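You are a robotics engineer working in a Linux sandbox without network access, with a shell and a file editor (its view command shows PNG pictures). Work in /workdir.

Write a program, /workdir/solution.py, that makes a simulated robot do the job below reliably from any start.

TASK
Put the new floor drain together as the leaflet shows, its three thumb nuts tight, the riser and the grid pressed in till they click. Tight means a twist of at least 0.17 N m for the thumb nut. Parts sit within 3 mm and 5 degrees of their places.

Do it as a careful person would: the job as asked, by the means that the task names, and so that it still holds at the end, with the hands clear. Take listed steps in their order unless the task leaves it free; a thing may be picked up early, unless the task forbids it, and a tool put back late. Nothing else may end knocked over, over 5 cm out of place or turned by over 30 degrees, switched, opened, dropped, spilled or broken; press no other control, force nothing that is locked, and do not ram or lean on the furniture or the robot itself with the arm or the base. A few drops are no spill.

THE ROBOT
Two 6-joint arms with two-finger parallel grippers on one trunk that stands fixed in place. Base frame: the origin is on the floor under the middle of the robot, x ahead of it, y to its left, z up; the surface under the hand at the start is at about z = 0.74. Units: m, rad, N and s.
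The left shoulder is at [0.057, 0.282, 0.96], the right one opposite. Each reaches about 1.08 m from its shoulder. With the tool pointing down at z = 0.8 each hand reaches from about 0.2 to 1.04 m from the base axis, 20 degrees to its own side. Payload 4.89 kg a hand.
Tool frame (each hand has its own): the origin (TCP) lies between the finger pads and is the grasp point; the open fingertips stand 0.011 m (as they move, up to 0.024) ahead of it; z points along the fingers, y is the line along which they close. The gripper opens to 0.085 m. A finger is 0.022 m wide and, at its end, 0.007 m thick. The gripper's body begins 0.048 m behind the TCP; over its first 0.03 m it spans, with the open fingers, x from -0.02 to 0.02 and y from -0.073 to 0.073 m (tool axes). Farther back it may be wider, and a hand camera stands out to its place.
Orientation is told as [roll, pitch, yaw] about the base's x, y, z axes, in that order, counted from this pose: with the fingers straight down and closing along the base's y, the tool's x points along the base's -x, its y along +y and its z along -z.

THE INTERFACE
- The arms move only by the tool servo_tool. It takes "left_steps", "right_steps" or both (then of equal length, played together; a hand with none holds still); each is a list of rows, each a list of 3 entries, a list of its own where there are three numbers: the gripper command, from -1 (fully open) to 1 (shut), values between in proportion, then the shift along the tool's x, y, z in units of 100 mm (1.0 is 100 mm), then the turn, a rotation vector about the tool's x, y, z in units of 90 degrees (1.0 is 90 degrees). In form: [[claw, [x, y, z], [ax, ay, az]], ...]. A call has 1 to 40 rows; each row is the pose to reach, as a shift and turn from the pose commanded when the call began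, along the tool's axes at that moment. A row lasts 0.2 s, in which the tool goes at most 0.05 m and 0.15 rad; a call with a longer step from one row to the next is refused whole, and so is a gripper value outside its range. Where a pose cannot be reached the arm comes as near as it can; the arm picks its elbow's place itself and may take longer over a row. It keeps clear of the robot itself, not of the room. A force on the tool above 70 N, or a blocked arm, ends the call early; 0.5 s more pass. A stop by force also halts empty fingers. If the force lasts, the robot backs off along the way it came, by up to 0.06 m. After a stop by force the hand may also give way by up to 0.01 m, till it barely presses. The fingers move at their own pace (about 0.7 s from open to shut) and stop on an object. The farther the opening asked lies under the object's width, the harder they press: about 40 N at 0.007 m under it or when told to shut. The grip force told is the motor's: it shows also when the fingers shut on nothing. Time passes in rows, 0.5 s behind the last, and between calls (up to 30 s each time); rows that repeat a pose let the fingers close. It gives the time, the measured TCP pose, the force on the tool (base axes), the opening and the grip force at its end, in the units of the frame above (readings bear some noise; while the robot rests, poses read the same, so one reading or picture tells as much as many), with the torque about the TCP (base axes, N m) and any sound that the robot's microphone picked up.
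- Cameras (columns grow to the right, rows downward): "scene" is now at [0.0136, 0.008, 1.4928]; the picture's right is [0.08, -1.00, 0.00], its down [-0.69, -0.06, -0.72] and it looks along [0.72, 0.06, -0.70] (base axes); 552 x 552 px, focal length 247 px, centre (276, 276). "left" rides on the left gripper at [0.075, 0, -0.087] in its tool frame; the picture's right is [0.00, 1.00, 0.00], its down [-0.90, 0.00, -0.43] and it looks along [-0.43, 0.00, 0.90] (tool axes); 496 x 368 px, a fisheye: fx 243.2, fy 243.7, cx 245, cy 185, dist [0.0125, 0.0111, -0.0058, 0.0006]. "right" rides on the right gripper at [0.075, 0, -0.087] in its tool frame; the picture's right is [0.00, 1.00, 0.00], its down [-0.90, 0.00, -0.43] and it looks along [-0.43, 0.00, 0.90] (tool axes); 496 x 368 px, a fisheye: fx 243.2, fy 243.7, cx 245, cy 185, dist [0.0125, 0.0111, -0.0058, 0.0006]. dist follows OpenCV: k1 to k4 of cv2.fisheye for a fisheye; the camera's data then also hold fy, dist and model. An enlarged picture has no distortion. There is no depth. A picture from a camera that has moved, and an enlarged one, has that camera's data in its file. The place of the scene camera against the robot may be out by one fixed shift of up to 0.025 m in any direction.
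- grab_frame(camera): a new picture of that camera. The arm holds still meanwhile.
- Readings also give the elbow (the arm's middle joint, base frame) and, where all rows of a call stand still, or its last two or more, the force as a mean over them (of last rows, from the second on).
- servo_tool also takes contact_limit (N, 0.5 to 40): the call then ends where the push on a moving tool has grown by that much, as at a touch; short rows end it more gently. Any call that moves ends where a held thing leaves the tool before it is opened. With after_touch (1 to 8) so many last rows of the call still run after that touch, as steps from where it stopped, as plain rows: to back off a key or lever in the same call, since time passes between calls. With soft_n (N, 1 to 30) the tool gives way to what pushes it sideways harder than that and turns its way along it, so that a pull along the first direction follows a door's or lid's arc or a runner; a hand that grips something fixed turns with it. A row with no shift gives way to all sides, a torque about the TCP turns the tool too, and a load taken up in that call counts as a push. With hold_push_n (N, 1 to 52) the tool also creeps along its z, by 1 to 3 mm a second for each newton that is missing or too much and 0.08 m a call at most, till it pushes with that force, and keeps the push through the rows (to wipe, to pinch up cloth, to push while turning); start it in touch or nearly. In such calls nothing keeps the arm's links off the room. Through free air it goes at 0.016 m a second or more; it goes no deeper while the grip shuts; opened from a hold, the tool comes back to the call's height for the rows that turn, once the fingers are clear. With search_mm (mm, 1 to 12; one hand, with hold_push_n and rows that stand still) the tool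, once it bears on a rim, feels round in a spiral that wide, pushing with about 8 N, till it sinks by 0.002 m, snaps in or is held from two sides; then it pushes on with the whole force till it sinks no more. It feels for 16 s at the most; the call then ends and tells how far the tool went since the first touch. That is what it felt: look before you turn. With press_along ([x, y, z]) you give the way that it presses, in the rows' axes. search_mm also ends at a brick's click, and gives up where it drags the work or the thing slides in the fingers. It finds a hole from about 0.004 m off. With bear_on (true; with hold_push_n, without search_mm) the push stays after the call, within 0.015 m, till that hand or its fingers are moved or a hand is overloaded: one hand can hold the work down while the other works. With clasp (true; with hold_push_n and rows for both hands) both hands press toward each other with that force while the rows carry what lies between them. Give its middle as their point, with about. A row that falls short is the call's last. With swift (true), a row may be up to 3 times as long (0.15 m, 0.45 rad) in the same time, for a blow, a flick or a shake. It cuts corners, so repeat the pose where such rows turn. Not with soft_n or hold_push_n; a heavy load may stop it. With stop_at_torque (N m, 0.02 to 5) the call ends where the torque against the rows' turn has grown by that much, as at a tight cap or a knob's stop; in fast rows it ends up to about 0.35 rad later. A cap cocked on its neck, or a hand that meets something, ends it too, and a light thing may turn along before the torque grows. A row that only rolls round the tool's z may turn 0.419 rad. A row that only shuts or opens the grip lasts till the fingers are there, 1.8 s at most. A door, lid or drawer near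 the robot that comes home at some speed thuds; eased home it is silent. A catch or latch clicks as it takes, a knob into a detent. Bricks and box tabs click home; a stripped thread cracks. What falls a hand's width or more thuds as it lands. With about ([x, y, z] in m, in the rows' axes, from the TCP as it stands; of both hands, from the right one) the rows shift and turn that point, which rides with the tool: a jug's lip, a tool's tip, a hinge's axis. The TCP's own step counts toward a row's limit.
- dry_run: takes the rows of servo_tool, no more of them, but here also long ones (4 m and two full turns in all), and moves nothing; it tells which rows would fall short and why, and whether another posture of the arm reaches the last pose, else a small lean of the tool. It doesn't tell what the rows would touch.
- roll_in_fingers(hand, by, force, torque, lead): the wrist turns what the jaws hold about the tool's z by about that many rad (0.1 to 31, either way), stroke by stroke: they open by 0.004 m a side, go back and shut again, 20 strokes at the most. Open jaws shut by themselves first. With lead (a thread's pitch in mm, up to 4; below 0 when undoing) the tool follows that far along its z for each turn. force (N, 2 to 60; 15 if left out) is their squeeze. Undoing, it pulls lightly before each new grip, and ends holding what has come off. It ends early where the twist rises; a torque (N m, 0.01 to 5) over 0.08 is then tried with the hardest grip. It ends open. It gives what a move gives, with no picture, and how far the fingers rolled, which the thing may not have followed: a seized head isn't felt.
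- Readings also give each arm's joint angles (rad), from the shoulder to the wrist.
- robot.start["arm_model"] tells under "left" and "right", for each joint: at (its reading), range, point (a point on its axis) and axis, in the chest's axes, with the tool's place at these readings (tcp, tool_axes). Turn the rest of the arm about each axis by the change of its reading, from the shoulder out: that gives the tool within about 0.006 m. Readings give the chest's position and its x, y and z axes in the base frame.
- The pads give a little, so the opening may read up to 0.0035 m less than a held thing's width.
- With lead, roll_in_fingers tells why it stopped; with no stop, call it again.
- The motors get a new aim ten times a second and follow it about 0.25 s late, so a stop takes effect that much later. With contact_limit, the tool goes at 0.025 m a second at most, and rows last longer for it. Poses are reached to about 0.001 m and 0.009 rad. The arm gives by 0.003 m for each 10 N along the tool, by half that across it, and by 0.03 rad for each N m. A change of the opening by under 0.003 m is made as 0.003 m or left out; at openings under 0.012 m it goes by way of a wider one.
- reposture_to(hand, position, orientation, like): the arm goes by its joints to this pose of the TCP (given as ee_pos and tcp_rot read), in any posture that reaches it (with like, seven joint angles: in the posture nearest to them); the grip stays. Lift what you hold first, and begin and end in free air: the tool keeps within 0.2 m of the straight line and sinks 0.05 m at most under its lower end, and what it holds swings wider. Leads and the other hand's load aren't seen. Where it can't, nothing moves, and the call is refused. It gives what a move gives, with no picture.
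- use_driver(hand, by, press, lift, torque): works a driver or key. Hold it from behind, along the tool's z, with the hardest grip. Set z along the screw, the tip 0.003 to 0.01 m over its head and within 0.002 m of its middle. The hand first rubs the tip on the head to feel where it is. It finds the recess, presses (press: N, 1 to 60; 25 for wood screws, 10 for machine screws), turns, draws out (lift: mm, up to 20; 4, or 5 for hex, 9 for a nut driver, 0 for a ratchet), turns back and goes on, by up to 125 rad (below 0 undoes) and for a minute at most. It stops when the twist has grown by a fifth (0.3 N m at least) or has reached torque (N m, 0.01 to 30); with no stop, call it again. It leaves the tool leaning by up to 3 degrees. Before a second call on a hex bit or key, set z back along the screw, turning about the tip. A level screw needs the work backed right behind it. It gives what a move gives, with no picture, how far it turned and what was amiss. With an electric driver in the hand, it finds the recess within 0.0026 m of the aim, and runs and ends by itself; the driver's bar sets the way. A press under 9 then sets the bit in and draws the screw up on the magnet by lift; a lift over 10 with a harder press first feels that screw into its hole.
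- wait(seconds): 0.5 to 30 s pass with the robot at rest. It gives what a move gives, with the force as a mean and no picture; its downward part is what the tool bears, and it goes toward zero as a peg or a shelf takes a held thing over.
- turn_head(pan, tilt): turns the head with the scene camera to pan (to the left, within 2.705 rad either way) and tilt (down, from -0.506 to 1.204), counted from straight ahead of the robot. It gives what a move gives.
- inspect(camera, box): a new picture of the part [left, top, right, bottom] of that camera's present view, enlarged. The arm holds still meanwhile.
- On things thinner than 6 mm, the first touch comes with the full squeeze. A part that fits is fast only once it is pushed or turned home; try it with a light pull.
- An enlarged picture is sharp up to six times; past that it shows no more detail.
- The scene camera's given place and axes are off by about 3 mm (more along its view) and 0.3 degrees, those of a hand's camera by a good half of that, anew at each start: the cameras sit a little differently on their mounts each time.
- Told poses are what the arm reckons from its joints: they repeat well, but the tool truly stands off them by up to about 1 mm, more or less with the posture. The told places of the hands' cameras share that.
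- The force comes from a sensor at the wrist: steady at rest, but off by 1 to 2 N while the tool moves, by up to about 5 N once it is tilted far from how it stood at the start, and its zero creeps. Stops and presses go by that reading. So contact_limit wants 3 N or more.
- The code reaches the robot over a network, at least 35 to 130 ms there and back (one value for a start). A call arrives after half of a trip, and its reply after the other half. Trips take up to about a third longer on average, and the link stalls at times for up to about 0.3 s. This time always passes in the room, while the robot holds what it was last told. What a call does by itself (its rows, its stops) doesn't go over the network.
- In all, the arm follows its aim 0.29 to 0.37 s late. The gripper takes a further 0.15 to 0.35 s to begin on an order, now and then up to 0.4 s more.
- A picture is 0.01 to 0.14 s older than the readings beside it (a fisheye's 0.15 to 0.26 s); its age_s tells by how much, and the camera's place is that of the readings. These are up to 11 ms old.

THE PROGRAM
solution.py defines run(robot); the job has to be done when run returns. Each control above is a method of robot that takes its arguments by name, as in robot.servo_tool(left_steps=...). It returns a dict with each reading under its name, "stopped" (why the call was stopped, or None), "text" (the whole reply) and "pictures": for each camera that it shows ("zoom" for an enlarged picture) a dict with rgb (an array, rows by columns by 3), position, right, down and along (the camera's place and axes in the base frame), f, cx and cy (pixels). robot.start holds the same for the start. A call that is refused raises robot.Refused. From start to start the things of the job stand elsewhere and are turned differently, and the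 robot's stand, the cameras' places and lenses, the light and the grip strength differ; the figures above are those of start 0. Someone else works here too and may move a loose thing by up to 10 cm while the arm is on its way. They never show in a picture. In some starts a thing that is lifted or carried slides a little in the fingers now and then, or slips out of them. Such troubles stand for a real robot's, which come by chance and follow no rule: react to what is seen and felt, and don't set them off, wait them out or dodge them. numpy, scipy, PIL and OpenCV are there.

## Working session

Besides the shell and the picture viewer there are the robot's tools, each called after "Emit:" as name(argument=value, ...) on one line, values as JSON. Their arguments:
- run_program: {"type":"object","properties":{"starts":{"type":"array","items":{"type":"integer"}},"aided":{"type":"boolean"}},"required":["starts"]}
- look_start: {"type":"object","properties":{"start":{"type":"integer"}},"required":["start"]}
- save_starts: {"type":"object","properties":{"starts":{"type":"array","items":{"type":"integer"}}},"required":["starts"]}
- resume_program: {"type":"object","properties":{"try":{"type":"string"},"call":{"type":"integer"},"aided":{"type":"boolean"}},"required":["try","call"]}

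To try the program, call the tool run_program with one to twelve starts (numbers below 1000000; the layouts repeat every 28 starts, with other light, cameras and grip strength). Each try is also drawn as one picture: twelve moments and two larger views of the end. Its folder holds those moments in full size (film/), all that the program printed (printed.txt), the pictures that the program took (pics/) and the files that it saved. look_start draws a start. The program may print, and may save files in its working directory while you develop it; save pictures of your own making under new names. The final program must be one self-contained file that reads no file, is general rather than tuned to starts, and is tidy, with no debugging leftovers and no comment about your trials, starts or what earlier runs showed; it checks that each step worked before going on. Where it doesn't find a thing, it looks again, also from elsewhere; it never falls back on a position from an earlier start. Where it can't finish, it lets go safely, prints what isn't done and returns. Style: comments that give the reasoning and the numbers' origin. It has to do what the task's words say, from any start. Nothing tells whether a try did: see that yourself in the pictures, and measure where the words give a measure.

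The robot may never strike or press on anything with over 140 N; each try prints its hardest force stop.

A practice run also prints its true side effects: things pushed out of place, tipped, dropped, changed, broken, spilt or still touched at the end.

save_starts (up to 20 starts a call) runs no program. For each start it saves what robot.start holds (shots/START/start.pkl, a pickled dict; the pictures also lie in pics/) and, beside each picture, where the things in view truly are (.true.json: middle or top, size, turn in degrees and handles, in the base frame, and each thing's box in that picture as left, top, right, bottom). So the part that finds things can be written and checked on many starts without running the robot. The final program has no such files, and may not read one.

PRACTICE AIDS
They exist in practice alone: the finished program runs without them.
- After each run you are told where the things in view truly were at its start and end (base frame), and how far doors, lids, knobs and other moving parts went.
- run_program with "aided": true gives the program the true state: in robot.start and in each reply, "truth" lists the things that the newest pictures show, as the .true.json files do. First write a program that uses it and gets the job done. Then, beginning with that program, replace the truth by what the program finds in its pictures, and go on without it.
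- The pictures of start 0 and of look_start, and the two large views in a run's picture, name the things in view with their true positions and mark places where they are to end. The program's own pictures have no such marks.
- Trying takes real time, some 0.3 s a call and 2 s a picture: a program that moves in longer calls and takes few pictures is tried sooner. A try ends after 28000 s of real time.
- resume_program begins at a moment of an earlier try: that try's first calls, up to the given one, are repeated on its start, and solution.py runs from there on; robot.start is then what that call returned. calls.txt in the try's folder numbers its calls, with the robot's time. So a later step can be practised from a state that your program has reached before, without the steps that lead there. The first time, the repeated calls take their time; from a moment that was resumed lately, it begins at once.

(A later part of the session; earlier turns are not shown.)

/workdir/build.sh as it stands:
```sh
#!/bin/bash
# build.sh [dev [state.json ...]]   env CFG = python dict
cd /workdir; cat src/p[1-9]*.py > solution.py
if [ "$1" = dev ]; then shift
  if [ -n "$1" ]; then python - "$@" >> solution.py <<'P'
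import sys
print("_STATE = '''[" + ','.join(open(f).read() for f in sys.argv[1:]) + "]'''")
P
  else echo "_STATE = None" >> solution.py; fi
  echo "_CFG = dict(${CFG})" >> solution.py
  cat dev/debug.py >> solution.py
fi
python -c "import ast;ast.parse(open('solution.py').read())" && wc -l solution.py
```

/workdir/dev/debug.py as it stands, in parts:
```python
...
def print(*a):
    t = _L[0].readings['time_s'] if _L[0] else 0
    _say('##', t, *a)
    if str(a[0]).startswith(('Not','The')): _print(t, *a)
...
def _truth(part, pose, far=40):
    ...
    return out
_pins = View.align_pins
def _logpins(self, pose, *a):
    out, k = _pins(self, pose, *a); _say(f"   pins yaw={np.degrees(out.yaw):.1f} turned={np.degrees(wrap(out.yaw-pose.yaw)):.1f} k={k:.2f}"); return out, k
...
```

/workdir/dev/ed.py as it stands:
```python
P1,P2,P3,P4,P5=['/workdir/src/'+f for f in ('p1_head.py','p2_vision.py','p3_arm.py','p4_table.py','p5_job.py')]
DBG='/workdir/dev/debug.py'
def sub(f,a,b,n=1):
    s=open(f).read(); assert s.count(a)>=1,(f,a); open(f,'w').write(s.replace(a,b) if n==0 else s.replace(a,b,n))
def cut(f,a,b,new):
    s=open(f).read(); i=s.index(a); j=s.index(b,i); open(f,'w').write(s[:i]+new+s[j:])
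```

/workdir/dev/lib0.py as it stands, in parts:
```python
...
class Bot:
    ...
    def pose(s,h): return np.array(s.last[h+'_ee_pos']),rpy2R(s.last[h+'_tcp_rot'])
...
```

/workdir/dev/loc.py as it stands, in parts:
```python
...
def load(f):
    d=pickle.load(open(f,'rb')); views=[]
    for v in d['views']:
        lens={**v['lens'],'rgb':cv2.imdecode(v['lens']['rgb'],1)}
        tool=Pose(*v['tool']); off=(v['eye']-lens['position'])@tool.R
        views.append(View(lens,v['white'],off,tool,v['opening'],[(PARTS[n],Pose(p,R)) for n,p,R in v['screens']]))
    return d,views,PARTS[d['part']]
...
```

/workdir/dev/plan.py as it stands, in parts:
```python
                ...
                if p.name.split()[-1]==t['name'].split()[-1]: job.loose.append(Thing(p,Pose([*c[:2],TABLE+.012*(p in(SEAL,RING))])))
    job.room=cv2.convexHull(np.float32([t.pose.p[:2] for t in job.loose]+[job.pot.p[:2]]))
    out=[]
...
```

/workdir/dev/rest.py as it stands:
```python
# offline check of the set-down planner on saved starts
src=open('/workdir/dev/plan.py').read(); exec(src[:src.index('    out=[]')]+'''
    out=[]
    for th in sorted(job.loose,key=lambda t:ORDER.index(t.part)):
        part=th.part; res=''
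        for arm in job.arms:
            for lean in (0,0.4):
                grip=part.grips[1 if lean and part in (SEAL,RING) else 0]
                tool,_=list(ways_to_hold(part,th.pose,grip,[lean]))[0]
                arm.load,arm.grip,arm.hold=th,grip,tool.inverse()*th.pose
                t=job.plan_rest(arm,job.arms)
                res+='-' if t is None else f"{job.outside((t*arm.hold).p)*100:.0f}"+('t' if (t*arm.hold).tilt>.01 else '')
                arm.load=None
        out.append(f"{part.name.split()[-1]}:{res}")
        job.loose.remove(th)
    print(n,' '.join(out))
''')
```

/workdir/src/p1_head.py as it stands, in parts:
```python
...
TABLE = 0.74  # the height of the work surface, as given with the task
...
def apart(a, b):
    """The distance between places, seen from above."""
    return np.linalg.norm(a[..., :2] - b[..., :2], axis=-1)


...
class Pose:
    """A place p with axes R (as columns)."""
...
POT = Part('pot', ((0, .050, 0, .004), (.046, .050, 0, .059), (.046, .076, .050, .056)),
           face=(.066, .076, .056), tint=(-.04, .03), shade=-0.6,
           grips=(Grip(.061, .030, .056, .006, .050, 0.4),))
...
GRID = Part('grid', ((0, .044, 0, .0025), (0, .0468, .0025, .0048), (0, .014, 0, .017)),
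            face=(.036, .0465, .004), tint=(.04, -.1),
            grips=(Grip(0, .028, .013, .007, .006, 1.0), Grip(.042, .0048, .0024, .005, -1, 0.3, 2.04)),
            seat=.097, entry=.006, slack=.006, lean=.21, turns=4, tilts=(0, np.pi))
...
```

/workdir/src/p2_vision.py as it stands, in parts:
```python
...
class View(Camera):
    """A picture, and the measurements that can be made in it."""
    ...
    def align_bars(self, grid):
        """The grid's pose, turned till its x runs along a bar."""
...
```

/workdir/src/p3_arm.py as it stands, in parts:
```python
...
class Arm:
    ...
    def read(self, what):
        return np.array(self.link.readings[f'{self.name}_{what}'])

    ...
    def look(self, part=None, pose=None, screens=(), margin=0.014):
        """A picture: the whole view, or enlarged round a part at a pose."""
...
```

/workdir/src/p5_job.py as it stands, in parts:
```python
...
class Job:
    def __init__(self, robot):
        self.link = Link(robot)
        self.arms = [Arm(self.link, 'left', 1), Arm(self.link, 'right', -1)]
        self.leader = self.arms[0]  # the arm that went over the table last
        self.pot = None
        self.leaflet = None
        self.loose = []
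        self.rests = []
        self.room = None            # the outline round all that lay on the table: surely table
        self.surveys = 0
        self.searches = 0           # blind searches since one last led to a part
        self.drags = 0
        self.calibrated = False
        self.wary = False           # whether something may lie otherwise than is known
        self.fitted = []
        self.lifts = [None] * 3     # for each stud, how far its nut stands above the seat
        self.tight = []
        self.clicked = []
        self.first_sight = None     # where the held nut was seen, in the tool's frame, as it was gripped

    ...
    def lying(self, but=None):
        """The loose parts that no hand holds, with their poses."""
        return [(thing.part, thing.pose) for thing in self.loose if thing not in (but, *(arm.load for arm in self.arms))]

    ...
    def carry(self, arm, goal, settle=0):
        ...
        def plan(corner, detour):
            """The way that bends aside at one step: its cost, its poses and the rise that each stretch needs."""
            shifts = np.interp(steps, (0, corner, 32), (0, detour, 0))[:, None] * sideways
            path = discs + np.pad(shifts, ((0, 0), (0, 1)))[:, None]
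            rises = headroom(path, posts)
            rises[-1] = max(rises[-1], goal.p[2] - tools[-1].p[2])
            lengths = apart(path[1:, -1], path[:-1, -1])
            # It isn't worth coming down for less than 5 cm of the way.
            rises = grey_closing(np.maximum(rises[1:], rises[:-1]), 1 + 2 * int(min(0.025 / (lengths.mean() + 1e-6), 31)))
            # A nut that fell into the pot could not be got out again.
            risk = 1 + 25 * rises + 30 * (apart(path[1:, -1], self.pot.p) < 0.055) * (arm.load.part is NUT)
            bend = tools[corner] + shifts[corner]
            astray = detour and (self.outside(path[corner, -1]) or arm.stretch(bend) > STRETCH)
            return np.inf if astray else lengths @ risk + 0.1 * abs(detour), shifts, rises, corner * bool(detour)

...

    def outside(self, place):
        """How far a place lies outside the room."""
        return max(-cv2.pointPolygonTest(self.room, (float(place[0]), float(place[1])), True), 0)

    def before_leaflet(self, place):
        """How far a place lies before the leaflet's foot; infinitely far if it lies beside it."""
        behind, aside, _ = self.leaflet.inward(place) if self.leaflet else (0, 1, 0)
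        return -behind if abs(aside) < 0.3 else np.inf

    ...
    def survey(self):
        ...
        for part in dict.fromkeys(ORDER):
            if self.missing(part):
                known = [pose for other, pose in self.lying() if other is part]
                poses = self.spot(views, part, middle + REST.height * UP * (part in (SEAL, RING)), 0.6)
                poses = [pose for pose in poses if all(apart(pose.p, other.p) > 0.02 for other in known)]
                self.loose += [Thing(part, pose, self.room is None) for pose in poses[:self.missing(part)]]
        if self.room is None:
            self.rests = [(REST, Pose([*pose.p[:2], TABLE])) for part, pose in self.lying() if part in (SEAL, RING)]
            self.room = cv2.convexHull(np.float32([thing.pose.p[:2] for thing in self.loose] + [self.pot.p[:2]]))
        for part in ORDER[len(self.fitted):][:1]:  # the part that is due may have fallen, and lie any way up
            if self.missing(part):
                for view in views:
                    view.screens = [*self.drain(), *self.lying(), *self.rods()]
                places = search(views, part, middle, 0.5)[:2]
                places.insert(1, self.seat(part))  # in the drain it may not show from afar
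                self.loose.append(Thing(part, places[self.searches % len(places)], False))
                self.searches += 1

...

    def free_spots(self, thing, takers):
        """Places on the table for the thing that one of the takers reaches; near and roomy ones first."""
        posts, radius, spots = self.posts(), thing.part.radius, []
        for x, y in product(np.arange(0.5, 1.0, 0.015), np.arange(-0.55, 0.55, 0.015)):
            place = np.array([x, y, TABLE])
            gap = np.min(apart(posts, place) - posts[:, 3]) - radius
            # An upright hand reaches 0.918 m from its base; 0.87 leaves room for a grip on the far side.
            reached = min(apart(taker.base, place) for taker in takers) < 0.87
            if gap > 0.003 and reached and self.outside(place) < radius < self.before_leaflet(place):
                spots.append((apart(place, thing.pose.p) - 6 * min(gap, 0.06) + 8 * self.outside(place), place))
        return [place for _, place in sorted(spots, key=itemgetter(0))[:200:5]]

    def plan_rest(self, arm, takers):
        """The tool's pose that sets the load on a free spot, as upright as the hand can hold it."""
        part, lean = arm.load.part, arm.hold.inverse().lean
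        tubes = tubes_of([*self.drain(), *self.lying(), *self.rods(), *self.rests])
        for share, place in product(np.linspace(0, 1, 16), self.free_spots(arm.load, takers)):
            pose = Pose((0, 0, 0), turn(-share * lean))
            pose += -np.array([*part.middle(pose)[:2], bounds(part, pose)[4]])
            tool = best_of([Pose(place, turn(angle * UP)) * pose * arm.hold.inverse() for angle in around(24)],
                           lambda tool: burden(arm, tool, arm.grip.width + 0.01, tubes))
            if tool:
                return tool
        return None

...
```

View /tmp/m.jpg

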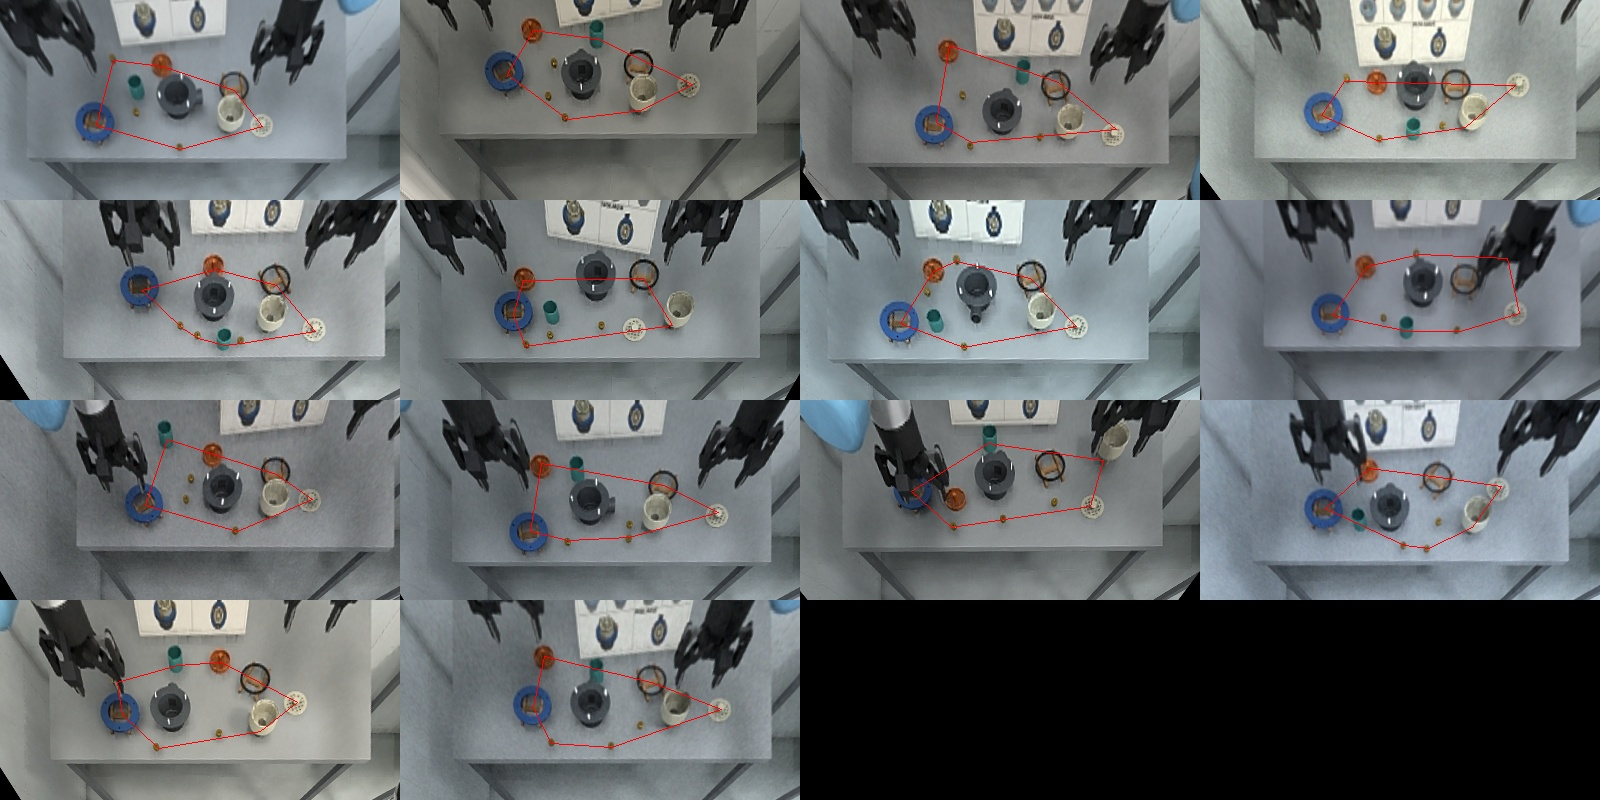

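```bash
cd /workdir; python - <<'E'
exec(open('/workdir/dev/ed.py').read())
cut(P5,"    def outside(self, place):","    def before_leaflet(",'''    def inside(self, place):
        """How far a place lies inside the room; less than zero outside it."""
        return min(*(place[:2] - self.room[0]), *(self.room[1] - place[:2]))

''')
sub(P5,"(self.outside(path[corner, -1]) or","(self.inside(path[corner, -1]) < 0.02 or")
sub(P5,"            self.room = cv2.convexHull(np.float32([thing.pose.p[:2] for thing in self.loose] + [self.pot.p[:2]]))\n",
"""            places = [pose.p[:2] for _, pose in [*self.lying(), (POT, self.pot)]]
            # The table's near edge may be right before the nearest part; its other edges are farther off.
            self.room = np.array([np.min(places, 0) - [0, 0.08], np.max(places, 0) + 0.08])
""")
sub(P5,"# the outline round all that lay on the table: surely table","# two corners of a box round all that lay on the table: surely table")
sub(P5,"""            if gap > 0.003 and reached and self.outside(place) < radius < self.before_leaflet(place):
                spots.append((apart(place, thing.pose.p) - 6 * min(gap, 0.06) + 8 * self.outside(place), place))
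""","""            gap = min(gap, self.inside(place), self.before_leaflet(place) - radius)
            if gap > 0.003 and reached:
                spots.append((apart(place, thing.pose.p) - 6 * min(gap, 0.06), place))
""")
sub('/workdir/dev/plan.py',"job.room=cv2.convexHull(np.float32([t.pose.p[:2] for t in job.loose]+[job.pot.p[:2]]))","pl=[t.pose.p[:2] for t in job.loose]+[job.pot.p[:2]]; job.room=np.array([np.min(pl,0)-[0,.08],np.max(pl,0)+.08]); job.leaflet=[Pose([t['centre'][0]-.1,t['centre'][1],TABLE]) for t in T if 'leaflet' in t['name']][0]")
sub('/workdir/dev/rest.py',"job.outside((t*arm.hold).p)*100","apart((t*arm.hold).p,th.pose.p)*10")
E
time python dev/rest.py 0 1 2 3 4 5 6 7 8 9 10 11 12 13
```

```text
Traceback (most recent call last):
  File "/workdir/dev/rest.py", line 2, in <module>
    src=open('/workdir/dev/plan.py').read(); exec(src[:src.index('    out=[]')]+'''
                                             ~~~~^^^^^^^^^^^^^^^^^^^^^^^^^^^^^^^^^^
  File "<string>", line 20, in <module>
IndexError: list index out of range

real	0m0.368s
user	0m0.530s
sys	0m0.041s
```

```bash
cd /workdir; python -c "
import json
for t in json.load(open('shots/2/pics/000_scene.true.json'))['things']: print(t['name'],t['centre'],t['size'],t.get('yaw'))"; grep -h "^pot" runs/025_start2/log.txt | head -1 | tail -c 40
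```

```text
drain pot [0.74, -0.019, 0.777] [0.152, 0.174, 0.075] -102.0
trap cup [0.917, -0.099, 0.762] [0.056, 0.056, 0.044] -80.0
flange seal [0.871, -0.232, 0.754] [0.119, 0.119, 0.005] -77.0
clamp ring [0.71, 0.256, 0.756] [0.152, 0.15, 0.008] -95.0
hair sieve [1.018, 0.203, 0.754] [0.083, 0.083, 0.029] 79.0
thumb nut [0.629, 0.113, 0.748] [0.024, 0.024, 0.017] 129.0
thumb nut [0.665, -0.169, 0.748] [0.024, 0.024, 0.017] 80.0
thumb nut [0.835, 0.144, 0.748] [0.024, 0.024, 0.017] -4.0
drain riser [0.677, -0.27, 0.782] [0.1, 0.1, 0.084] -157.0
drain grid [0.68, -0.467, 0.748] [0.093, 0.093, 0.017] -91.0
ring rest [0.71, 0.256, 0.746] [0.08, 0.15, 0.012] -95.0
seal rest [0.871, -0.232, 0.746] [0.08, 0.13, 0.012] -77.0
682, -0.466, 0.74])] [1.0, -0.11, 0.74]
```

```bash
cd /workdir; python - <<'E'
exec(open('/workdir/dev/ed.py').read())
sub('/workdir/dev/plan.py',"[Pose([t['centre'][0]-.1,t['centre'][1],TABLE]) for t in T if 'leaflet' in t['name']][0]","Pose([job.pot.p[0]+.24,job.pot.p[1]-.1,TABLE])")
E
time python dev/rest.py 0 1 2 3 4 5 6 7 8 9 10 11 12 13; CFG="" ./build.sh dev
```

```text
0 cup:0010 seal:44t22t ring:22t22t nut:0032 nut:0010 nut:1111 riser:0000 sieve:1131 grid:1100
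1 cup:2222 seal:11t11t ring:22t66t nut:1132 nut:0030 nut:1121 riser:0000 sieve:3353 grid:3200
2 cup:2111 seal:11t22t ring:22t77t nut:1111 nut:1111 nut:0000 riser:1000 sieve:1132 grid:--00
3 cup:1111 seal:44t33t ring:22t22t nut:1111 nut:0010 nut:0000 riser:1111 sieve:0010 grid:--00
4 cup:0000 seal:44t22t ring:00t00t nut:0000 nut:0000 nut:1111 riser:0000 sieve:2222 grid:-200
5 cup:0010 seal:33t22t ring:22t22t nut:2222 nut:0010 nut:0000 riser:0000 sieve:1121 grid:0000
6 cup:0000 seal:00t00t ring:22t22t nut:0011 nut:2222 nut:1111 riser:0000 sieve:0041 grid:1100
7 cup:2222 seal:22t22t ring:22t22t nut:1111 nut:0000 nut:2222 riser:5511 sieve:1111 grid:--00
8 cup:2232 seal:44t00t ring:22t22t nut:1111 nut:1121 nut:0000 riser:0000 sieve:2322 grid:--00
9 cup:1121 seal:22t22t ring:22t82t nut:0000 nut:1111 nut:0000 riser:1111 sieve:0051 grid:--00
10 cup:3333 seal:11t11t ring:33t33t nut:1111 nut:1111 nut:1000 riser:3200 sieve:0010 grid:-100
11 cup:0000 seal:11t11t ring:22t22t nut:1111 nut:1111 nut:0000 riser:1000 sieve:1131 grid:-200
12 cup:1122 seal:22t22t ring:22t44t nut:1132 nut:0042 nut:0000 riser:0000 sieve:1111 grid:2200
13 cup:1111 seal:22t22t ring:22t77t nut:1111 nut:1111 nut:0000 riser:1000 sieve:1151 grid:--00
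1858 solution.py
real	1m51.035s
user	1m50.103s
sys	0m0.102s
```

```bash
cd /workdir; python - <<'E'
exec(open('/workdir/dev/ed.py').read())
sub(P5,'''    def free_spots(self, thing, takers):
        """Places on the table for the thing that one of the takers reaches; near and roomy ones first."""
        posts, radius, spots = self.posts(), thing.part.radius, []''','''    def free_spots(self, arm, takers):
        """Places on the table for the arm's load that one of the takers reaches; near and roomy ones first."""
        posts, radius, spots = self.posts(), arm.load.part.radius, []''')
sub(P5,"reached = min(apart(taker.base, place) for taker in takers) < 0.87","reached = min(apart(taker.base, place) for taker in takers) < 0.87 and apart(arm.base, place) < 0.918")
sub(P5,"spots.append((apart(place, thing.pose.p) - 6","spots.append((apart(place, arm.load.pose.p) - 6")
sub(P5,"self.free_spots(arm.load, takers)","self.free_spots(arm, takers)")
# log the in-hand bar alignment for comparison
s=open(DBG).read()
s=s.replace("_pins = View.align_pins\n","""_bars = View.align_bars
def _logbars(self, pose):
    out = _bars(self, pose); print(f"bars {np.degrees(out.yaw) % 90:.1f}", _truth(GRID, out)); return out
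View.align_bars = _logbars
_sl = Job.sight_load
def _sl2(self, arm, spread):
    out = _sl(self, arm, spread)
    if arm.load.part is GRID:
        print(f"held {np.degrees(arm.load.pose.yaw) % 90:.1f}"); arm.look(GRID, arm.load.pose).align_bars(arm.tool * out[0])
    return out
Job.sight_load = _sl2
_pins = View.align_pins
""")
open(DBG,'w').write(s)
E
python dev/rest.py 2 9; CFG="" ./build.sh dev
```

```text
2 cup:3311 seal:11t22t ring:22t77t nut:1111 nut:1111 nut:0000 riser:0000 sieve:1122 grid:3300
9 cup:1122 seal:44t22t ring:22t88t nut:0000 nut:1111 nut:0000 riser:1111 sieve:0055 grid:3300
1869 solution.py
```

Emit:
run_program(starts=[28,29,30,31,32,33,34,35,36,37,39,40], aided=true)

```text
start 28: the program ran to its end; ended at 707 s after 345 calls; force stops 0; side effects: none; picture: runs/026_start28/film.png
truly, at the start (base frame, m): drain pot middle [0.772, 0.075, 0.777], turned -168.0 degrees; trap cup middle [0.828, 0.248, 0.762], turned 159.0 degrees; flange seal middle [0.84, -0.139, 0.754], turned -82.0 degrees; clamp ring middle [0.698, 0.415, 0.756], turned -105.0 degrees; hair sieve middle [0.935, 0.151, 0.754], turned 8.0 degrees; thumb nut middle [0.957, 0.347, 0.748], turned 156.0 degrees; thumb nut middle [0.742, 0.253, 0.748], turned 103.0 degrees; thumb nut middle [0.603, 0.079, 0.748], turned 147.0 degrees; drain riser middle [0.684, -0.116, 0.782], turned 87.0 degrees; drain grid middle [0.696, -0.251, 0.748], turned 94.0 degrees; seal rest middle [0.84, -0.139, 0.746], turned -82.0 degrees
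truly, at the end (base frame, m): drain pot middle [0.776, 0.083, 0.777], turned -169.0 degrees; trap cup middle [0.774, 0.093, 0.766], turned 140.0 degrees; flange seal middle [0.774, 0.093, 0.798], turned -60.0 degrees; clamp ring middle [0.774, 0.094, 0.805], turned -168.0 degrees; hair sieve middle [0.774, 0.093, 0.82], turned 8.0 degrees; thumb nut middle [0.834, 0.072, 0.817], turned -86.0 degrees; thumb nut middle [0.762, 0.157, 0.817], turned -116.0 degrees; thumb nut middle [0.725, 0.052, 0.817], turned -99.0 degrees; drain riser middle [0.774, 0.094, 0.8], turned 97.0 degrees; drain grid middle [0.774, 0.094, 0.846], turned 131.0 degrees; ring rest middle [0.698, 0.415, 0.746], turned -105.0 degrees
706.7 The drain is put together.

start 29: the program ran to its end; ended at 793 s after 406 calls; force stops 0; side effects: none; picture: runs/026_start29/film.png
truly, at the start (base frame, m): drain pot middle [0.863, 0.062, 0.777], turned -90.0 degrees; trap cup middle [1.04, 0.004, 0.762], turned -44.0 degrees; flange seal middle [0.928, -0.163, 0.754], turned -97.0 degrees; clamp ring middle [0.902, 0.372, 0.756], turned -64.0 degrees; hair sieve middle [1.078, 0.265, 0.754], turned -14.0 degrees; thumb nut middle [0.808, 0.199, 0.748], turned 2.0 degrees; thumb nut middle [0.722, 0.132, 0.748], turned -173.0 degrees; drain riser middle [0.759, -0.166, 0.782], turned 114.0 degrees; drain grid middle [0.86, -0.368, 0.748], turned 120.0 degrees; ring rest middle [0.902, 0.372, 0.746], turned -64.0 degrees
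truly, at the end (base frame, m): drain pot middle [0.836, 0.043, 0.777], turned -94.0 degrees; trap cup middle [0.825, 0.043, 0.766], turned 67.0 degrees; flange seal middle [0.825, 0.044, 0.798], turned -91.0 degrees; clamp ring middle [0.825, 0.044, 0.805], turned -93.0 degrees; hair sieve middle [0.825, 0.044, 0.82], turned -28.0 degrees; thumb nut middle [0.854, -0.013, 0.817], turned 24.0 degrees; thumb nut middle [0.861, 0.097, 0.817], turned 98.0 degrees; thumb nut middle [0.761, 0.048, 0.817], turned -59.0 degrees; drain riser middle [0.825, 0.044, 0.8], turned 90.0 degrees; drain grid middle [0.825, 0.044, 0.846], turned 85.0 degrees; ring rest middle [0.901, 0.372, 0.746], turned -64.0 degrees
793.1 The drain is put together.

start 30: the program ran to its end; ended at 878 s after 428 calls; force stops 0; side effects: none; picture: runs/026_start30/film.png
truly, at the start (base frame, m): drain pot middle [0.74, -0.019, 0.777], turned -102.0 degrees; trap cup middle [0.917, -0.099, 0.762], turned -80.0 degrees; flange seal middle [0.871, -0.232, 0.754], turned -77.0 degrees; clamp ring middle [0.71, 0.256, 0.756], turned -95.0 degrees; hair sieve middle [1.018, 0.203, 0.754], turned 79.0 degrees; thumb nut middle [0.629, 0.113, 0.748], turned 129.0 degrees; thumb nut middle [0.665, -0.169, 0.748], turned 80.0 degrees; thumb nut middle [0.835, 0.144, 0.748], turned -4.0 degrees; drain riser middle [0.677, -0.27, 0.782], turned -157.0 degrees; drain grid middle [0.68, -0.467, 0.748], turned -91.0 degrees; ring rest middle [0.71, 0.256, 0.746], turned -95.0 degrees; seal rest middle [0.871, -0.232, 0.746], turned -77.0 degrees
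truly, at the end (base frame, m): drain pot middle [0.747, -0.021, 0.777], turned -108.0 degrees; trap cup middle [0.736, -0.018, 0.766], turned -58.0 degrees; clamp ring middle [0.736, -0.018, 0.805], turned -109.0 degrees; hair sieve middle [0.737, -0.019, 0.82], turned 67.0 degrees; thumb nut middle [0.675, 0.001, 0.817], turned -71.0 degrees; thumb nut middle [0.75, -0.081, 0.817], turned 56.0 degrees; thumb nut middle [0.784, 0.025, 0.817], turned 134.0 degrees; drain riser middle [0.736, -0.018, 0.8], turned -94.0 degrees; drain grid middle [0.736, -0.018, 0.846], turned -17.0 degrees; ring rest middle [0.71, 0.256, 0.746], turned -95.0 degrees
878.2 The drain is put together.

start 31: the program ran to its end; ended at 740 s after 355 calls; force stops 0; side effects: none; picture: runs/026_start31/film.png
truly, at the start (base frame, m): drain pot middle [0.817, -0.049, 0.777], turned -84.0 degrees; trap cup middle [0.665, -0.041, 0.762], turned -137.0 degrees; flange seal middle [0.848, -0.21, 0.754], turned -90.0 degrees; clamp ring middle [0.736, 0.313, 0.756], turned -73.0 degrees; hair sieve middle [0.863, 0.103, 0.754], turned -1.0 degrees; thumb nut middle [0.638, 0.092, 0.748], turned 70.0 degrees; thumb nut middle [0.875, 0.222, 0.748], turned -177.0 degrees; thumb nut middle [0.689, -0.158, 0.748], turned 54.0 degrees; drain riser middle [0.692, -0.262, 0.782], turned -30.0 degrees; drain grid middle [0.857, -0.46, 0.748], turned 173.0 degrees; ring rest middle [0.736, 0.313, 0.746], turned -73.0 degrees; seal rest middle [0.848, -0.21, 0.746], turned -90.0 degrees
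truly, at the end (base frame, m): drain pot middle [0.82, -0.051, 0.777], turned -89.0 degrees; trap cup middle [0.809, -0.051, 0.766], turned -85.0 degrees; flange seal middle [0.808, -0.051, 0.798], turned -98.0 degrees; clamp ring middle [0.808, -0.051, 0.805], turned -89.0 degrees; hair sieve middle [0.809, -0.052, 0.82], turned -10.0 degrees; thumb nut middle [0.84, 0.005, 0.817], turned 169.0 degrees; thumb nut middle [0.841, -0.106, 0.817], turned 179.0 degrees; thumb nut middle [0.744, -0.052, 0.817], turned -141.0 degrees; drain riser middle [0.808, -0.051, 0.8], turned -47.0 degrees; drain grid middle [0.808, -0.051, 0.846], turned -179.0 degrees; ring rest middle [0.736, 0.313, 0.746], turned -73.0 degrees; seal rest middle [0.848, -0.21, 0.746], turned -90.0 degrees
740.4 The drain is put together.

start 32: the program ran to its end; ended at 810 s after 387 calls; force stops 0; side effects: none; picture: runs/026_start32/film.png
truly, at the start (base frame, m): drain pot middle [0.769, -0.06, 0.777], turned -90.0 degrees; trap cup middle [0.62, -0.099, 0.762], turned -9.0 degrees; flange seal middle [0.858, -0.304, 0.754], turned -63.0 degrees; clamp ring middle [0.838, 0.232, 0.756], turned -90.0 degrees; hair sieve middle [0.922, -0.061, 0.754], turned -101.0 degrees; thumb nut middle [0.685, 0.072, 0.748], turned 156.0 degrees; thumb nut middle [0.625, -0.167, 0.748], turned 101.0 degrees; thumb nut middle [0.646, 0.005, 0.748], turned -21.0 degrees; drain riser middle [0.679, -0.272, 0.782], turned -127.0 degrees; drain grid middle [0.672, -0.461, 0.748], turned 147.0 degrees; ring rest middle [0.838, 0.232, 0.746], turned -90.0 degrees
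truly, at the end (base frame, m): drain pot middle [0.771, -0.063, 0.777], turned -96.0 degrees; trap cup middle [0.76, -0.062, 0.766], turned -35.0 degrees; clamp ring middle [0.76, -0.062, 0.805], turned -95.0 degrees; hair sieve middle [0.76, -0.062, 0.82], turned -117.0 degrees; thumb nut middle [0.797, -0.01, 0.817], turned -101.0 degrees; thumb nut middle [0.786, -0.12, 0.817], turned -45.0 degrees; thumb nut middle [0.696, -0.055, 0.817], turned 106.0 degrees; drain riser middle [0.76, -0.062, 0.8], turned -154.0 degrees; drain grid middle [0.76, -0.062, 0.846], turned 175.0 degrees; seal rest middle [0.858, -0.305, 0.746], turned -63.0 degrees; ring rest middle [0.838, 0.232, 0.746], turned -90.0 degrees
809.7 The drain is put together.

start 33: the program ran to its end; ended at 776 s after 388 calls; force stops 0; side effects: none; picture: runs/026_start33/film.png
truly, at the start (base frame, m): drain pot middle [0.856, 0.016, 0.777], turned -99.0 degrees; trap cup middle [0.73, 0.193, 0.762], turned -118.0 degrees; flange seal middle [0.887, -0.174, 0.754], turned -98.0 degrees; clamp ring middle [0.741, 0.347, 0.756], turned -88.0 degrees; hair sieve middle [0.879, 0.306, 0.754], turned -4.0 degrees; thumb nut middle [0.613, 0.299, 0.748], turned -27.0 degrees; thumb nut middle [0.65, 0.202, 0.748], turned -32.0 degrees; thumb nut middle [0.689, -0.004, 0.748], turned 19.0 degrees; drain riser middle [0.697, -0.29, 0.782], turned 85.0 degrees; drain grid middle [0.678, -0.137, 0.748], turned 81.0 degrees; ring rest middle [0.741, 0.347, 0.746], turned -88.0 degrees
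truly, at the end (base frame, m): drain pot middle [0.844, 0.021, 0.777], turned -102.0 degrees; trap cup middle [0.833, 0.023, 0.766], turned -173.0 degrees; flange seal middle [0.834, 0.024, 0.798], turned -121.0 degrees; clamp ring middle [0.833, 0.023, 0.805], turned -102.0 degrees; hair sieve middle [0.834, 0.024, 0.82], turned -26.0 degrees; thumb nut middle [0.853, -0.037, 0.817], turned -77.0 degrees; thumb nut middle [0.876, 0.071, 0.817], turned 89.0 degrees; thumb nut middle [0.771, 0.037, 0.817], turned 168.0 degrees; drain riser middle [0.833, 0.023, 0.8], turned 64.0 degrees; drain grid middle [0.833, 0.023, 0.846], turned 78.0 degrees; ring rest middle [0.741, 0.347, 0.746], turned -88.0 degrees
775.9 The drain is put together.

start 34: the program ran to its end; ended at 767 s after 389 calls; force stops 0; side effects: none; picture: runs/026_start34/film.png
truly, at the start (base frame, m): drain pot middle [0.793, 0.091, 0.777], turned 86.0 degrees; trap cup middle [0.701, 0.256, 0.762], turned -44.0 degrees; flange seal middle [0.884, -0.123, 0.754], turned -71.0 degrees; clamp ring middle [0.706, 0.4, 0.756], turned -94.0 degrees; hair sieve middle [0.915, 0.267, 0.754], turned 57.0 degrees; thumb nut middle [0.827, 0.291, 0.748], turned -12.0 degrees; thumb nut middle [0.954, 0.174, 0.748], turned -142.0 degrees; thumb nut middle [0.609, 0.145, 0.748], turned -156.0 degrees; drain riser middle [0.698, -0.15, 0.782], turned 21.0 degrees; drain grid middle [0.695, -0.304, 0.748], turned 159.0 degrees; ring rest middle [0.706, 0.4, 0.746], turned -94.0 degrees
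truly, at the end (base frame, m): drain pot middle [0.767, 0.09, 0.777], turned 64.0 degrees; trap cup middle [0.777, 0.085, 0.766], turned -71.0 degrees; clamp ring middle [0.777, 0.085, 0.805], turned -176.0 degrees; hair sieve middle [0.777, 0.086, 0.82], turned 41.0 degrees; thumb nut middle [0.773, 0.149, 0.817], turned 68.0 degrees; thumb nut middle [0.835, 0.057, 0.817], turned -58.0 degrees; thumb nut middle [0.724, 0.049, 0.817], turned -49.0 degrees; drain riser middle [0.777, 0.085, 0.8], turned 36.0 degrees; drain grid middle [0.777, 0.085, 0.846], turned -116.0 degrees; ring rest middle [0.706, 0.4, 0.746], turned -94.0 degrees
767.4 The drain is put together.

start 35: the program ran to its end; ended at 817 s after 410 calls; force stops 0; side effects: none; picture: runs/026_start35/film.png
truly, at the start (base frame, m): drain pot middle [0.833, -0.098, 0.777], turned -84.0 degrees; trap cup middle [0.674, -0.035, 0.762], turned 23.0 degrees; flange seal middle [0.874, -0.272, 0.754], turned -98.0 degrees; clamp ring middle [0.738, 0.269, 0.756], turned -88.0 degrees; hair sieve middle [0.934, 0.13, 0.754], turned 76.0 degrees; thumb nut middle [0.674, -0.24, 0.748], turned 48.0 degrees; thumb nut middle [0.723, 0.056, 0.748], turned -39.0 degrees; thumb nut middle [0.981, -0.076, 0.748], turned -121.0 degrees; drain riser middle [0.965, -0.429, 0.782], turned 137.0 degrees; drain grid middle [0.747, -0.479, 0.748], turned -14.0 degrees; ring rest middle [0.738, 0.269, 0.746], turned -88.0 degrees; seal rest middle [0.874, -0.272, 0.746], turned -98.0 degrees
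truly, at the end (base frame, m): drain pot middle [0.776, -0.058, 0.777], turned -136.0 degrees; trap cup middle [0.768, -0.05, 0.766], turned -44.0 degrees; clamp ring middle [0.768, -0.049, 0.805], turned -137.0 degrees; hair sieve middle [0.769, -0.05, 0.82], turned 70.0 degrees; thumb nut middle [0.724, -0.003, 0.817], turned -172.0 degrees; thumb nut middle [0.831, -0.034, 0.817], turned -9.0 degrees; thumb nut middle [0.75, -0.111, 0.817], turned -74.0 degrees; drain riser middle [0.768, -0.049, 0.8], turned -150.0 degrees; drain grid middle [0.768, -0.049, 0.846], turned 44.0 degrees; ring rest middle [0.738, 0.269, 0.746], turned -88.0 degrees; seal rest middle [0.874, -0.272, 0.746], turned -98.0 degrees
816.9 The drain is put together.

start 36: the program ran to its end; ended at 959 s after 482 calls; force stops 0; side effects: none; picture: runs/026_start36/film.png
truly, at the start (base frame, m): drain pot middle [0.81, -0.091, 0.777], turned -90.0 degrees; trap cup middle [1.042, 0.132, 0.762], turned -101.0 degrees; flange seal middle [0.903, -0.307, 0.754], turned -87.0 degrees; clamp ring middle [0.776, 0.218, 0.756], turned -58.0 degrees; hair sieve middle [0.982, -0.055, 0.754], turned -32.0 degrees; thumb nut middle [0.672, -0.148, 0.748], turned -163.0 degrees; thumb nut middle [0.882, 0.031, 0.748], turned 149.0 degrees; thumb nut middle [0.798, 0.051, 0.748], turned -6.0 degrees; drain riser middle [0.747, -0.284, 0.782], turned -10.0 degrees; drain grid middle [0.802, -0.45, 0.748], turned -33.0 degrees; ring rest middle [0.776, 0.218, 0.746], turned -58.0 degrees
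truly, at the end (base frame, m): drain pot middle [0.812, -0.097, 0.777], turned -99.0 degrees; trap cup middle [0.8, -0.096, 0.766], turned -149.0 degrees; clamp ring middle [0.8, -0.095, 0.805], turned 20.0 degrees; hair sieve middle [0.8, -0.095, 0.82], turned -66.0 degrees; thumb nut middle [0.737, -0.085, 0.817], turned -25.0 degrees; thumb nut middle [0.823, -0.155, 0.817], turned 137.0 degrees; thumb nut middle [0.841, -0.045, 0.817], turned 63.0 degrees; drain riser middle [0.8, -0.095, 0.8], turned -39.0 degrees; drain grid middle [0.8, -0.095, 0.846], turned -9.0 degrees; ring rest middle [0.776, 0.218, 0.746], turned -58.0 degrees; seal rest middle [0.903, -0.308, 0.746], turned -87.0 degrees
958.8 The drain is put together.

start 37: the program ran to its end; ended at 741 s after 381 calls; force stops 0; side effects: none; picture: runs/026_start37/film.png
truly, at the start (base frame, m): drain pot middle [0.764, 0.026, 0.777], turned -175.0 degrees; trap cup middle [0.914, 0.086, 0.762], turned 9.0 degrees; flange seal middle [0.858, -0.255, 0.754], turned -110.0 degrees; clamp ring middle [0.674, 0.28, 0.756], turned -82.0 degrees; hair sieve middle [0.945, 0.234, 0.754], turned -63.0 degrees; thumb nut middle [0.639, 0.127, 0.748], turned 162.0 degrees; thumb nut middle [0.651, -0.118, 0.748], turned 101.0 degrees; thumb nut middle [0.708, -0.121, 0.748], turned 8.0 degrees; drain riser middle [0.702, -0.212, 0.782], turned -1.0 degrees; drain grid middle [0.75, -0.474, 0.748], turned 67.0 degrees; ring rest middle [0.674, 0.28, 0.746], turned -82.0 degrees; seal rest middle [0.858, -0.255, 0.746], turned -110.0 degrees
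truly, at the end (base frame, m): drain pot middle [0.766, 0.021, 0.777], turned 177.0 degrees; trap cup middle [0.766, 0.032, 0.766], turned 11.0 degrees; flange seal middle [0.767, 0.031, 0.798], turned -95.0 degrees; clamp ring middle [0.766, 0.032, 0.805], turned 177.0 degrees; hair sieve middle [0.768, 0.032, 0.82], turned -86.0 degrees; thumb nut middle [0.77, 0.096, 0.817], turned -27.0 degrees; thumb nut middle [0.82, -0.003, 0.817], turned 51.0 degrees; thumb nut middle [0.709, 0.003, 0.817], turned -168.0 degrees; drain riser middle [0.766, 0.032, 0.8], turned 5.0 degrees; drain grid middle [0.766, 0.032, 0.846], turned 87.0 degrees; ring rest middle [0.674, 0.28, 0.746], turned -82.0 degrees; seal rest middle [0.858, -0.257, 0.746], turned -110.0 degrees
740.2 The drain is put together.

start 39: the program ran to its end; ended at 736 s after 363 calls; force stops 0; side effects: none; picture: runs/026_start39/film.png
truly, at the start (base frame, m): drain pot middle [0.745, 0.033, 0.777], turned -92.0 degrees; trap cup middle [0.713, 0.156, 0.762], turned -92.0 degrees; flange seal middle [0.89, -0.156, 0.754], turned -128.0 degrees; clamp ring middle [0.764, 0.299, 0.756], turned -100.0 degrees; hair sieve middle [0.927, 0.122, 0.754], turned 60.0 degrees; thumb nut middle [0.608, -0.113, 0.748], turned -174.0 degrees; thumb nut middle [0.62, -0.019, 0.748], turned 90.0 degrees; thumb nut middle [0.717, -0.16, 0.748], turned -134.0 degrees; drain riser middle [0.691, -0.29, 0.782], turned 7.0 degrees; drain grid middle [0.856, -0.405, 0.748], turned 65.0 degrees; ring rest middle [0.764, 0.299, 0.746], turned -100.0 degrees; seal rest middle [0.89, -0.156, 0.746], turned -128.0 degrees
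truly, at the end (base frame, m): drain pot middle [0.746, 0.033, 0.777], turned -97.0 degrees; trap cup middle [0.735, 0.034, 0.766], turned -98.0 degrees; flange seal middle [0.735, 0.035, 0.798], turned -115.0 degrees; clamp ring middle [0.735, 0.034, 0.805], turned -97.0 degrees; hair sieve middle [0.735, 0.034, 0.82], turned 53.0 degrees; thumb nut middle [0.773, 0.085, 0.817], turned -64.0 degrees; thumb nut middle [0.671, 0.042, 0.817], turned -133.0 degrees; thumb nut middle [0.76, -0.025, 0.817], turned 0.0 degrees; drain riser middle [0.735, 0.034, 0.8], turned -1.0 degrees; drain grid middle [0.735, 0.034, 0.846], turned 83.0 degrees; ring rest middle [0.764, 0.299, 0.746], turned -100.0 degrees
735.5 The drain is put together.

start 40: the program ran to its end; ended at 775 s after 393 calls; force stops 0; side effects: none; picture: runs/026_start40/film.png
truly, at the start (base frame, m): drain pot middle [0.737, 0.104, 0.777], turned -94.0 degrees; trap cup middle [0.94, 0.089, 0.762], turned -35.0 degrees; flange seal middle [0.875, -0.225, 0.754], turned -117.0 degrees; clamp ring middle [0.741, 0.309, 0.756], turned -91.0 degrees; hair sieve middle [0.952, -0.087, 0.754], turned -179.0 degrees; thumb nut middle [0.608, 0.168, 0.748], turned -15.0 degrees; thumb nut middle [0.869, 0.331, 0.748], turned 77.0 degrees; thumb nut middle [0.664, -0.082, 0.748], turned 72.0 degrees; drain riser middle [0.674, -0.242, 0.782], turned 176.0 degrees; drain grid middle [0.79, -0.39, 0.748], turned 114.0 degrees; ring rest middle [0.741, 0.309, 0.746], turned -91.0 degrees; seal rest middle [0.875, -0.225, 0.746], turned -117.0 degrees
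truly, at the end (base frame, m): drain pot middle [0.741, 0.102, 0.777], turned -102.0 degrees; trap cup middle [0.73, 0.104, 0.766], turned -31.0 degrees; flange seal middle [0.73, 0.103, 0.798], turned -60.0 degrees; clamp ring middle [0.73, 0.104, 0.805], turned -102.0 degrees; hair sieve middle [0.731, 0.105, 0.82], turned -161.0 degrees; thumb nut middle [0.668, 0.118, 0.817], turned 108.0 degrees; thumb nut middle [0.773, 0.151, 0.817], turned 8.0 degrees; thumb nut middle [0.75, 0.043, 0.817], turned -162.0 degrees; drain riser middle [0.73, 0.104, 0.8], turned 140.0 degrees; drain grid middle [0.73, 0.104, 0.846], turned 167.0 degrees; ring rest middle [0.741, 0.309, 0.746], turned -91.0 degrees
774.9 The drain is put together.
```

```bash
cd /workdir; for s in 28 29 30 31 32 33 34 35 36 37 39 40; do echo "== $s"; X='>>\|offsets\|discern.*tilt 0 \|gap\|slide' W=150 ./sm 026_start$s | grep -v "^$" | sed 's/plan [lr]0 0.0\/0.0//g; s/  */ /g' | tr '\n' '|'; echo; done
```

```text
== 28
 208 pull 2.1 241 pull 2.5 281 pull 2.5 364 torque 0.28 449 torque 0.26 526 torque 0.31 |611 riser pressed -0.5 plan l0 0.1/0.1 |677 bars 4.9 err [1. 0.3 -0.3] tilt 0|691 held 40.9|691 bars 40.1 err [0.8 0.3 -1.1] tilt 0|706 The drain is put together.|
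== 29
 plan r0 0.8/0.8 274 pull 1.8 315 pull 2.9 356 pull 4.0 430 torque 0.26 502 torque 0.31 570 torque 0.31 |663 riser pressed -0.7 plan l0 0.6/0.6 |763 bars 30.4 err [-0.1 -0.1 0.4] tilt 0|776 held 86.2|776 bars 84.8 err [-0. -1.2 -0.9] tilt 0|793 The drain is put together.|
== 30
 plan r2 0.1/0.1 237 pull 2.2 285 pull 3.5 |314 LA: the fingers missed the nut. 395 pull 3.4 473 torque 0.27 543 torque 0.27 617 torque 0.34 |700 riser pressed -0.7 plan l0 0.4/0.4 |780 LA: the sieve is not where it was last seen.|803 search 391 sieve ([0.736,-0.03,0.826],'err [0.6 -10.9 6.4] tilt 0') |850 bars 88.7 err [0.7 -0.5 -0.1] tilt 0|863 held 73.1|863 bars 72.6 err [-0. -0.3 -0.9] tilt 0|878 The drain is put together.|
== 31
 212 pull 2.6 258 pull 3.0 328 pull 4.2 409 torque 0.28 484 torque 0.29 557 torque 0.26 |636 riser pressed -0.9 |711 bars 83.1 err [-0.2 0.2 -0.5] tilt 0|727 held 0.8|727 bars 1.7 err [-0.2 -0.5 -0.3] tilt 0|740 The drain is put together.|
== 32
 212 pull 3.0 257 pull 2.3 |288 LA: the fingers missed the nut.|325 LA: the nut is not where it was last seen. plan r0 0.2/0.2 412 pull 3.4 481 torque 0.27 555 torque 0.29 633 torque 0.31 |714 riser pressed -0.2 plan r0 0.1/0.1 |780 bars 56.8 err [-0.4 -1.6 -0.7] tilt 0|793 held 84.5|793 bars 85.2 err [0.7 -0.4 -0.3] tilt 0|809 The drain is put together.|
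== 33
 230 pull 1.8 292 pull 2.4 363 pull 3.7 435 torque 0.26 505 torque 0.27 575 torque 0.29 |680 riser pressed -0.0 |750 bars 80.5 err [0.8 0.9 0.1] tilt 0|762 held 78.3|762 bars 78.8 err [0.7 0.7 -0.7] tilt 0|775 The drain is put together.|
== 34
 |75 LA: the cup slipped out of the fingers. 224 pull 3.4 280 pull 2.6 plan l0 0.1/0.1 342 pull 1.8 416 torque 0.29 489 torque 0.26 564 torque 0.3 |647 riser pressed 0.3 |713 bars 68.9 err [0. -0.5 0. ] tilt 0|725 held 64.3|725 bars 64.8 err [-2.4 0.2 -1.1] tilt 1 |738 bars 0.6 err [-0.4 -0.5 0. ] tilt 0|749 held 64.7|749 bars 65.2 err [-0. -1.2 -0.7] tilt 1|767 The drain is put together.|
== 35
 216 pull 3.1 261 pull 3.6 plan r0 0.2/0.2 |312 LA: the fingers missed the nut.|344 LA: the nut is not where it was last seen. 408 pull 4.3 487 torque 0.28 562 torque 0.29 635 torque 0.29 |715 riser pressed -0.2 plan l0 0.1/0.1 |788 bars 75.0 err [0.6 -1.2 -0.2] tilt 0|804 held 43.5|804 bars 44.2 err [1.4 0.4 -1.3] tilt 0|816 The drain is put together.|
== 36
 plan l0 0.5/0.5 243 pull 2.6 |270 LA: the fingers missed the nut.|302 LA: the nut is not where it was last seen. |354 LA: the nut slipped out of the fingers.|385 d211 nut q=0.51 [0.765,0.019,0.751] tilt=90.0 err [-0. -0.5 -0.7] tilt 90 plan l0 0.0/1.6 456 pull 2.9 523 pull 1.9 594 torque 0.27 664 torque 0.27 734 torque 0.31 |812 riser pressed -1.3 plan r0 0.4/0.4 |930 bars 56.6 err [-0.5 0.2 0.2] tilt 0|944 held 81.2|944 bars 81.9 err [0. -0.8 -1. ] tilt 0|958 The drain is put together.|
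== 37
 plan l2 0.1/0.1 259 pull 1.9 301 pull 3.6 347 pull 2.0 423 torque 0.26 492 torque 0.26 564 torque 0.29 |645 riser pressed -0.5 |712 bars 66.0 err [0. -0.3 -0.6] tilt 0|727 held 87.0|727 bars 0.4 err [-0.1 0.5 -0.4] tilt 1|740 The drain is put together.|
== 39
 |109 LA: the fingers missed the seal. |182 d95 seal q=0.79 [0.734,0.034,0.799] tilt=0.0 err [0.5 0.3 0.1] tilt 1 |221 d120 ring q=0.84 [0.734,0.034,0.804] tilt=0.0 err [1.1 0.5 -2.1] tilt 1 250 pull 2.1 291 pull 3.1 337 pull 2.8 410 torque 0.27 489 torque 0.27 560 torque 0.28 |641 riser pressed -0.0 plan l0 0.1/0.1 |707 bars 64.7 err [0.4 -0.4 0.5] tilt 0|720 held 83.1|720 bars 85.1 err [0.5 -1.2 -0.2] tilt 0|735 The drain is put together.|
== 40
 plan l2 0.1/0.1 251 pull 1.5 294 pull 2.8 367 pull 3.1 442 torque 0.26 515 torque 0.32 584 torque 0.3 |670 riser pressed -0.5 plan r0 0.2/0.2 |745 bars 24.5 err [0.3 0.2 0.1] tilt 0|760 held 77.5|760 bars 75.8 err [0.9 -0.3 -1.5] tilt 0|774 The drain is put together.|
```

```bash
cd /workdir; grep -n ">> .* fit_grid" -A26 runs/026_start28/log.txt | grep "fit \|pins" | cut -c1-170; ls runs/026_start28/ | grep fit_3[0-9][0-9] | tr '\n' ' '; grep "offsets" runs/026_start*/log.txt | cut -c1-150
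```

```text
452-   fit clamp ring q=0.67 p=[0.7733, 0.084, 0.8008] moved(tool)=[-0.6 -0.5 -0.2] tilt=0.0 err [ 0.3 -1.  -0.2] tilt 0 yaw -169.0
453-   pins yaw=-79.4 turned=0.0 k=1.78
456-   fit clamp ring q=0.69 p=[0.774, 0.0839, 0.8005] moved(tool)=[-0.7  0.1  0.3] tilt=0.0 err [ 1.  -1.1 -0.5] tilt 0 yaw -169.0
457-   pins yaw=-79.4 turned=0.0 k=1.81
460-   fit clamp ring q=0.67 p=[0.7737, 0.0846, 0.8007] moved(tool)=[-0.7  0.3 -0.2] tilt=0.0 err [ 0.7 -0.4 -0.3] tilt 0 yaw -169.0
461-   pins yaw=-79.2 turned=0.2 k=1.92
467-   fit grid q=1.00 p=[0.697, -0.2507, 0.7392] moved(tool)=[-1.2  0.6  0.8] tilt=0.0 err [ 1.   0.3 -0.3] tilt 0 yaw 94.0
fit_301.jpg fit_302.jpg fit_316.jpg fit_318.jpg fit_320.jpg fit_322.jpg fit_325.jpg fit_334.jpg fit_336.jpg runs/026_start28/log.txt:## 48.4 offsets [array([ 2.1, -1.1, -0.2]), array([-0.2,  0.4, -3.2])] -77.79999999999778
runs/026_start29/log.txt:## 48.6 offsets [array([-2. , -0.4,  2.3]), array([ 0.7, -1. , -2.7])] -0.20000000000125615
runs/026_start30/log.txt:## 48.5 offsets [array([1.5, 0.5, 1.8]), array([ 1. , -2.6, -0.7])] -11.800000000002635
runs/026_start31/log.txt:## 49.0 offsets [array([-0.1,  1.1,  0.7]), array([ 1.2, -0.4, -3.4])] 6.5999999999993335
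runs/026_start32/log.txt:## 49.6 offsets [array([ 1. , -0.3,  0.9]), array([-0.5, -0.2,  0.4])] -0.20000000000182339
runs/026_start33/log.txt:## 48.7 offsets [array([-0.1, -1.9,  3.1]), array([-0.5,  1.7, -1.5])] -9.200000000005645
runs/026_start34/log.txt:## 49.6 offsets [array([-0.8, -0.4,  0.9]), array([ 1.4,  0.3, -2.5])] 175.99999999999696
runs/026_start35/log.txt:## 47.9 offsets [array([ 0.9, -0.2, -1.1]), array([ 0.5,  0.5, -2.8])] 6.199999999999652
runs/026_start36/log.txt:## 46.9 offsets [array([-0.3, -0.5, -0.4]), array([-0.1, -1.5, -2.3])] -0.199999999999984
runs/026_start37/log.txt:## 47.0 offsets [array([-0.1, -1.1,  3.1]), array([ 1.4,  0.7, -2.8])] -85.20000000000185
runs/026_start39/log.txt:## 47.6 offsets [array([ 1.2, -0.8,  1. ]), array([ 0.1, -1.7, -2.9])] -2.2000000000033735
runs/026_start40/log.txt:## 46.8 offsets [array([ 0.5,  0.3, -1.9]), array([ 1.9, -0. , -3.7])] -4.6000000000023595
```

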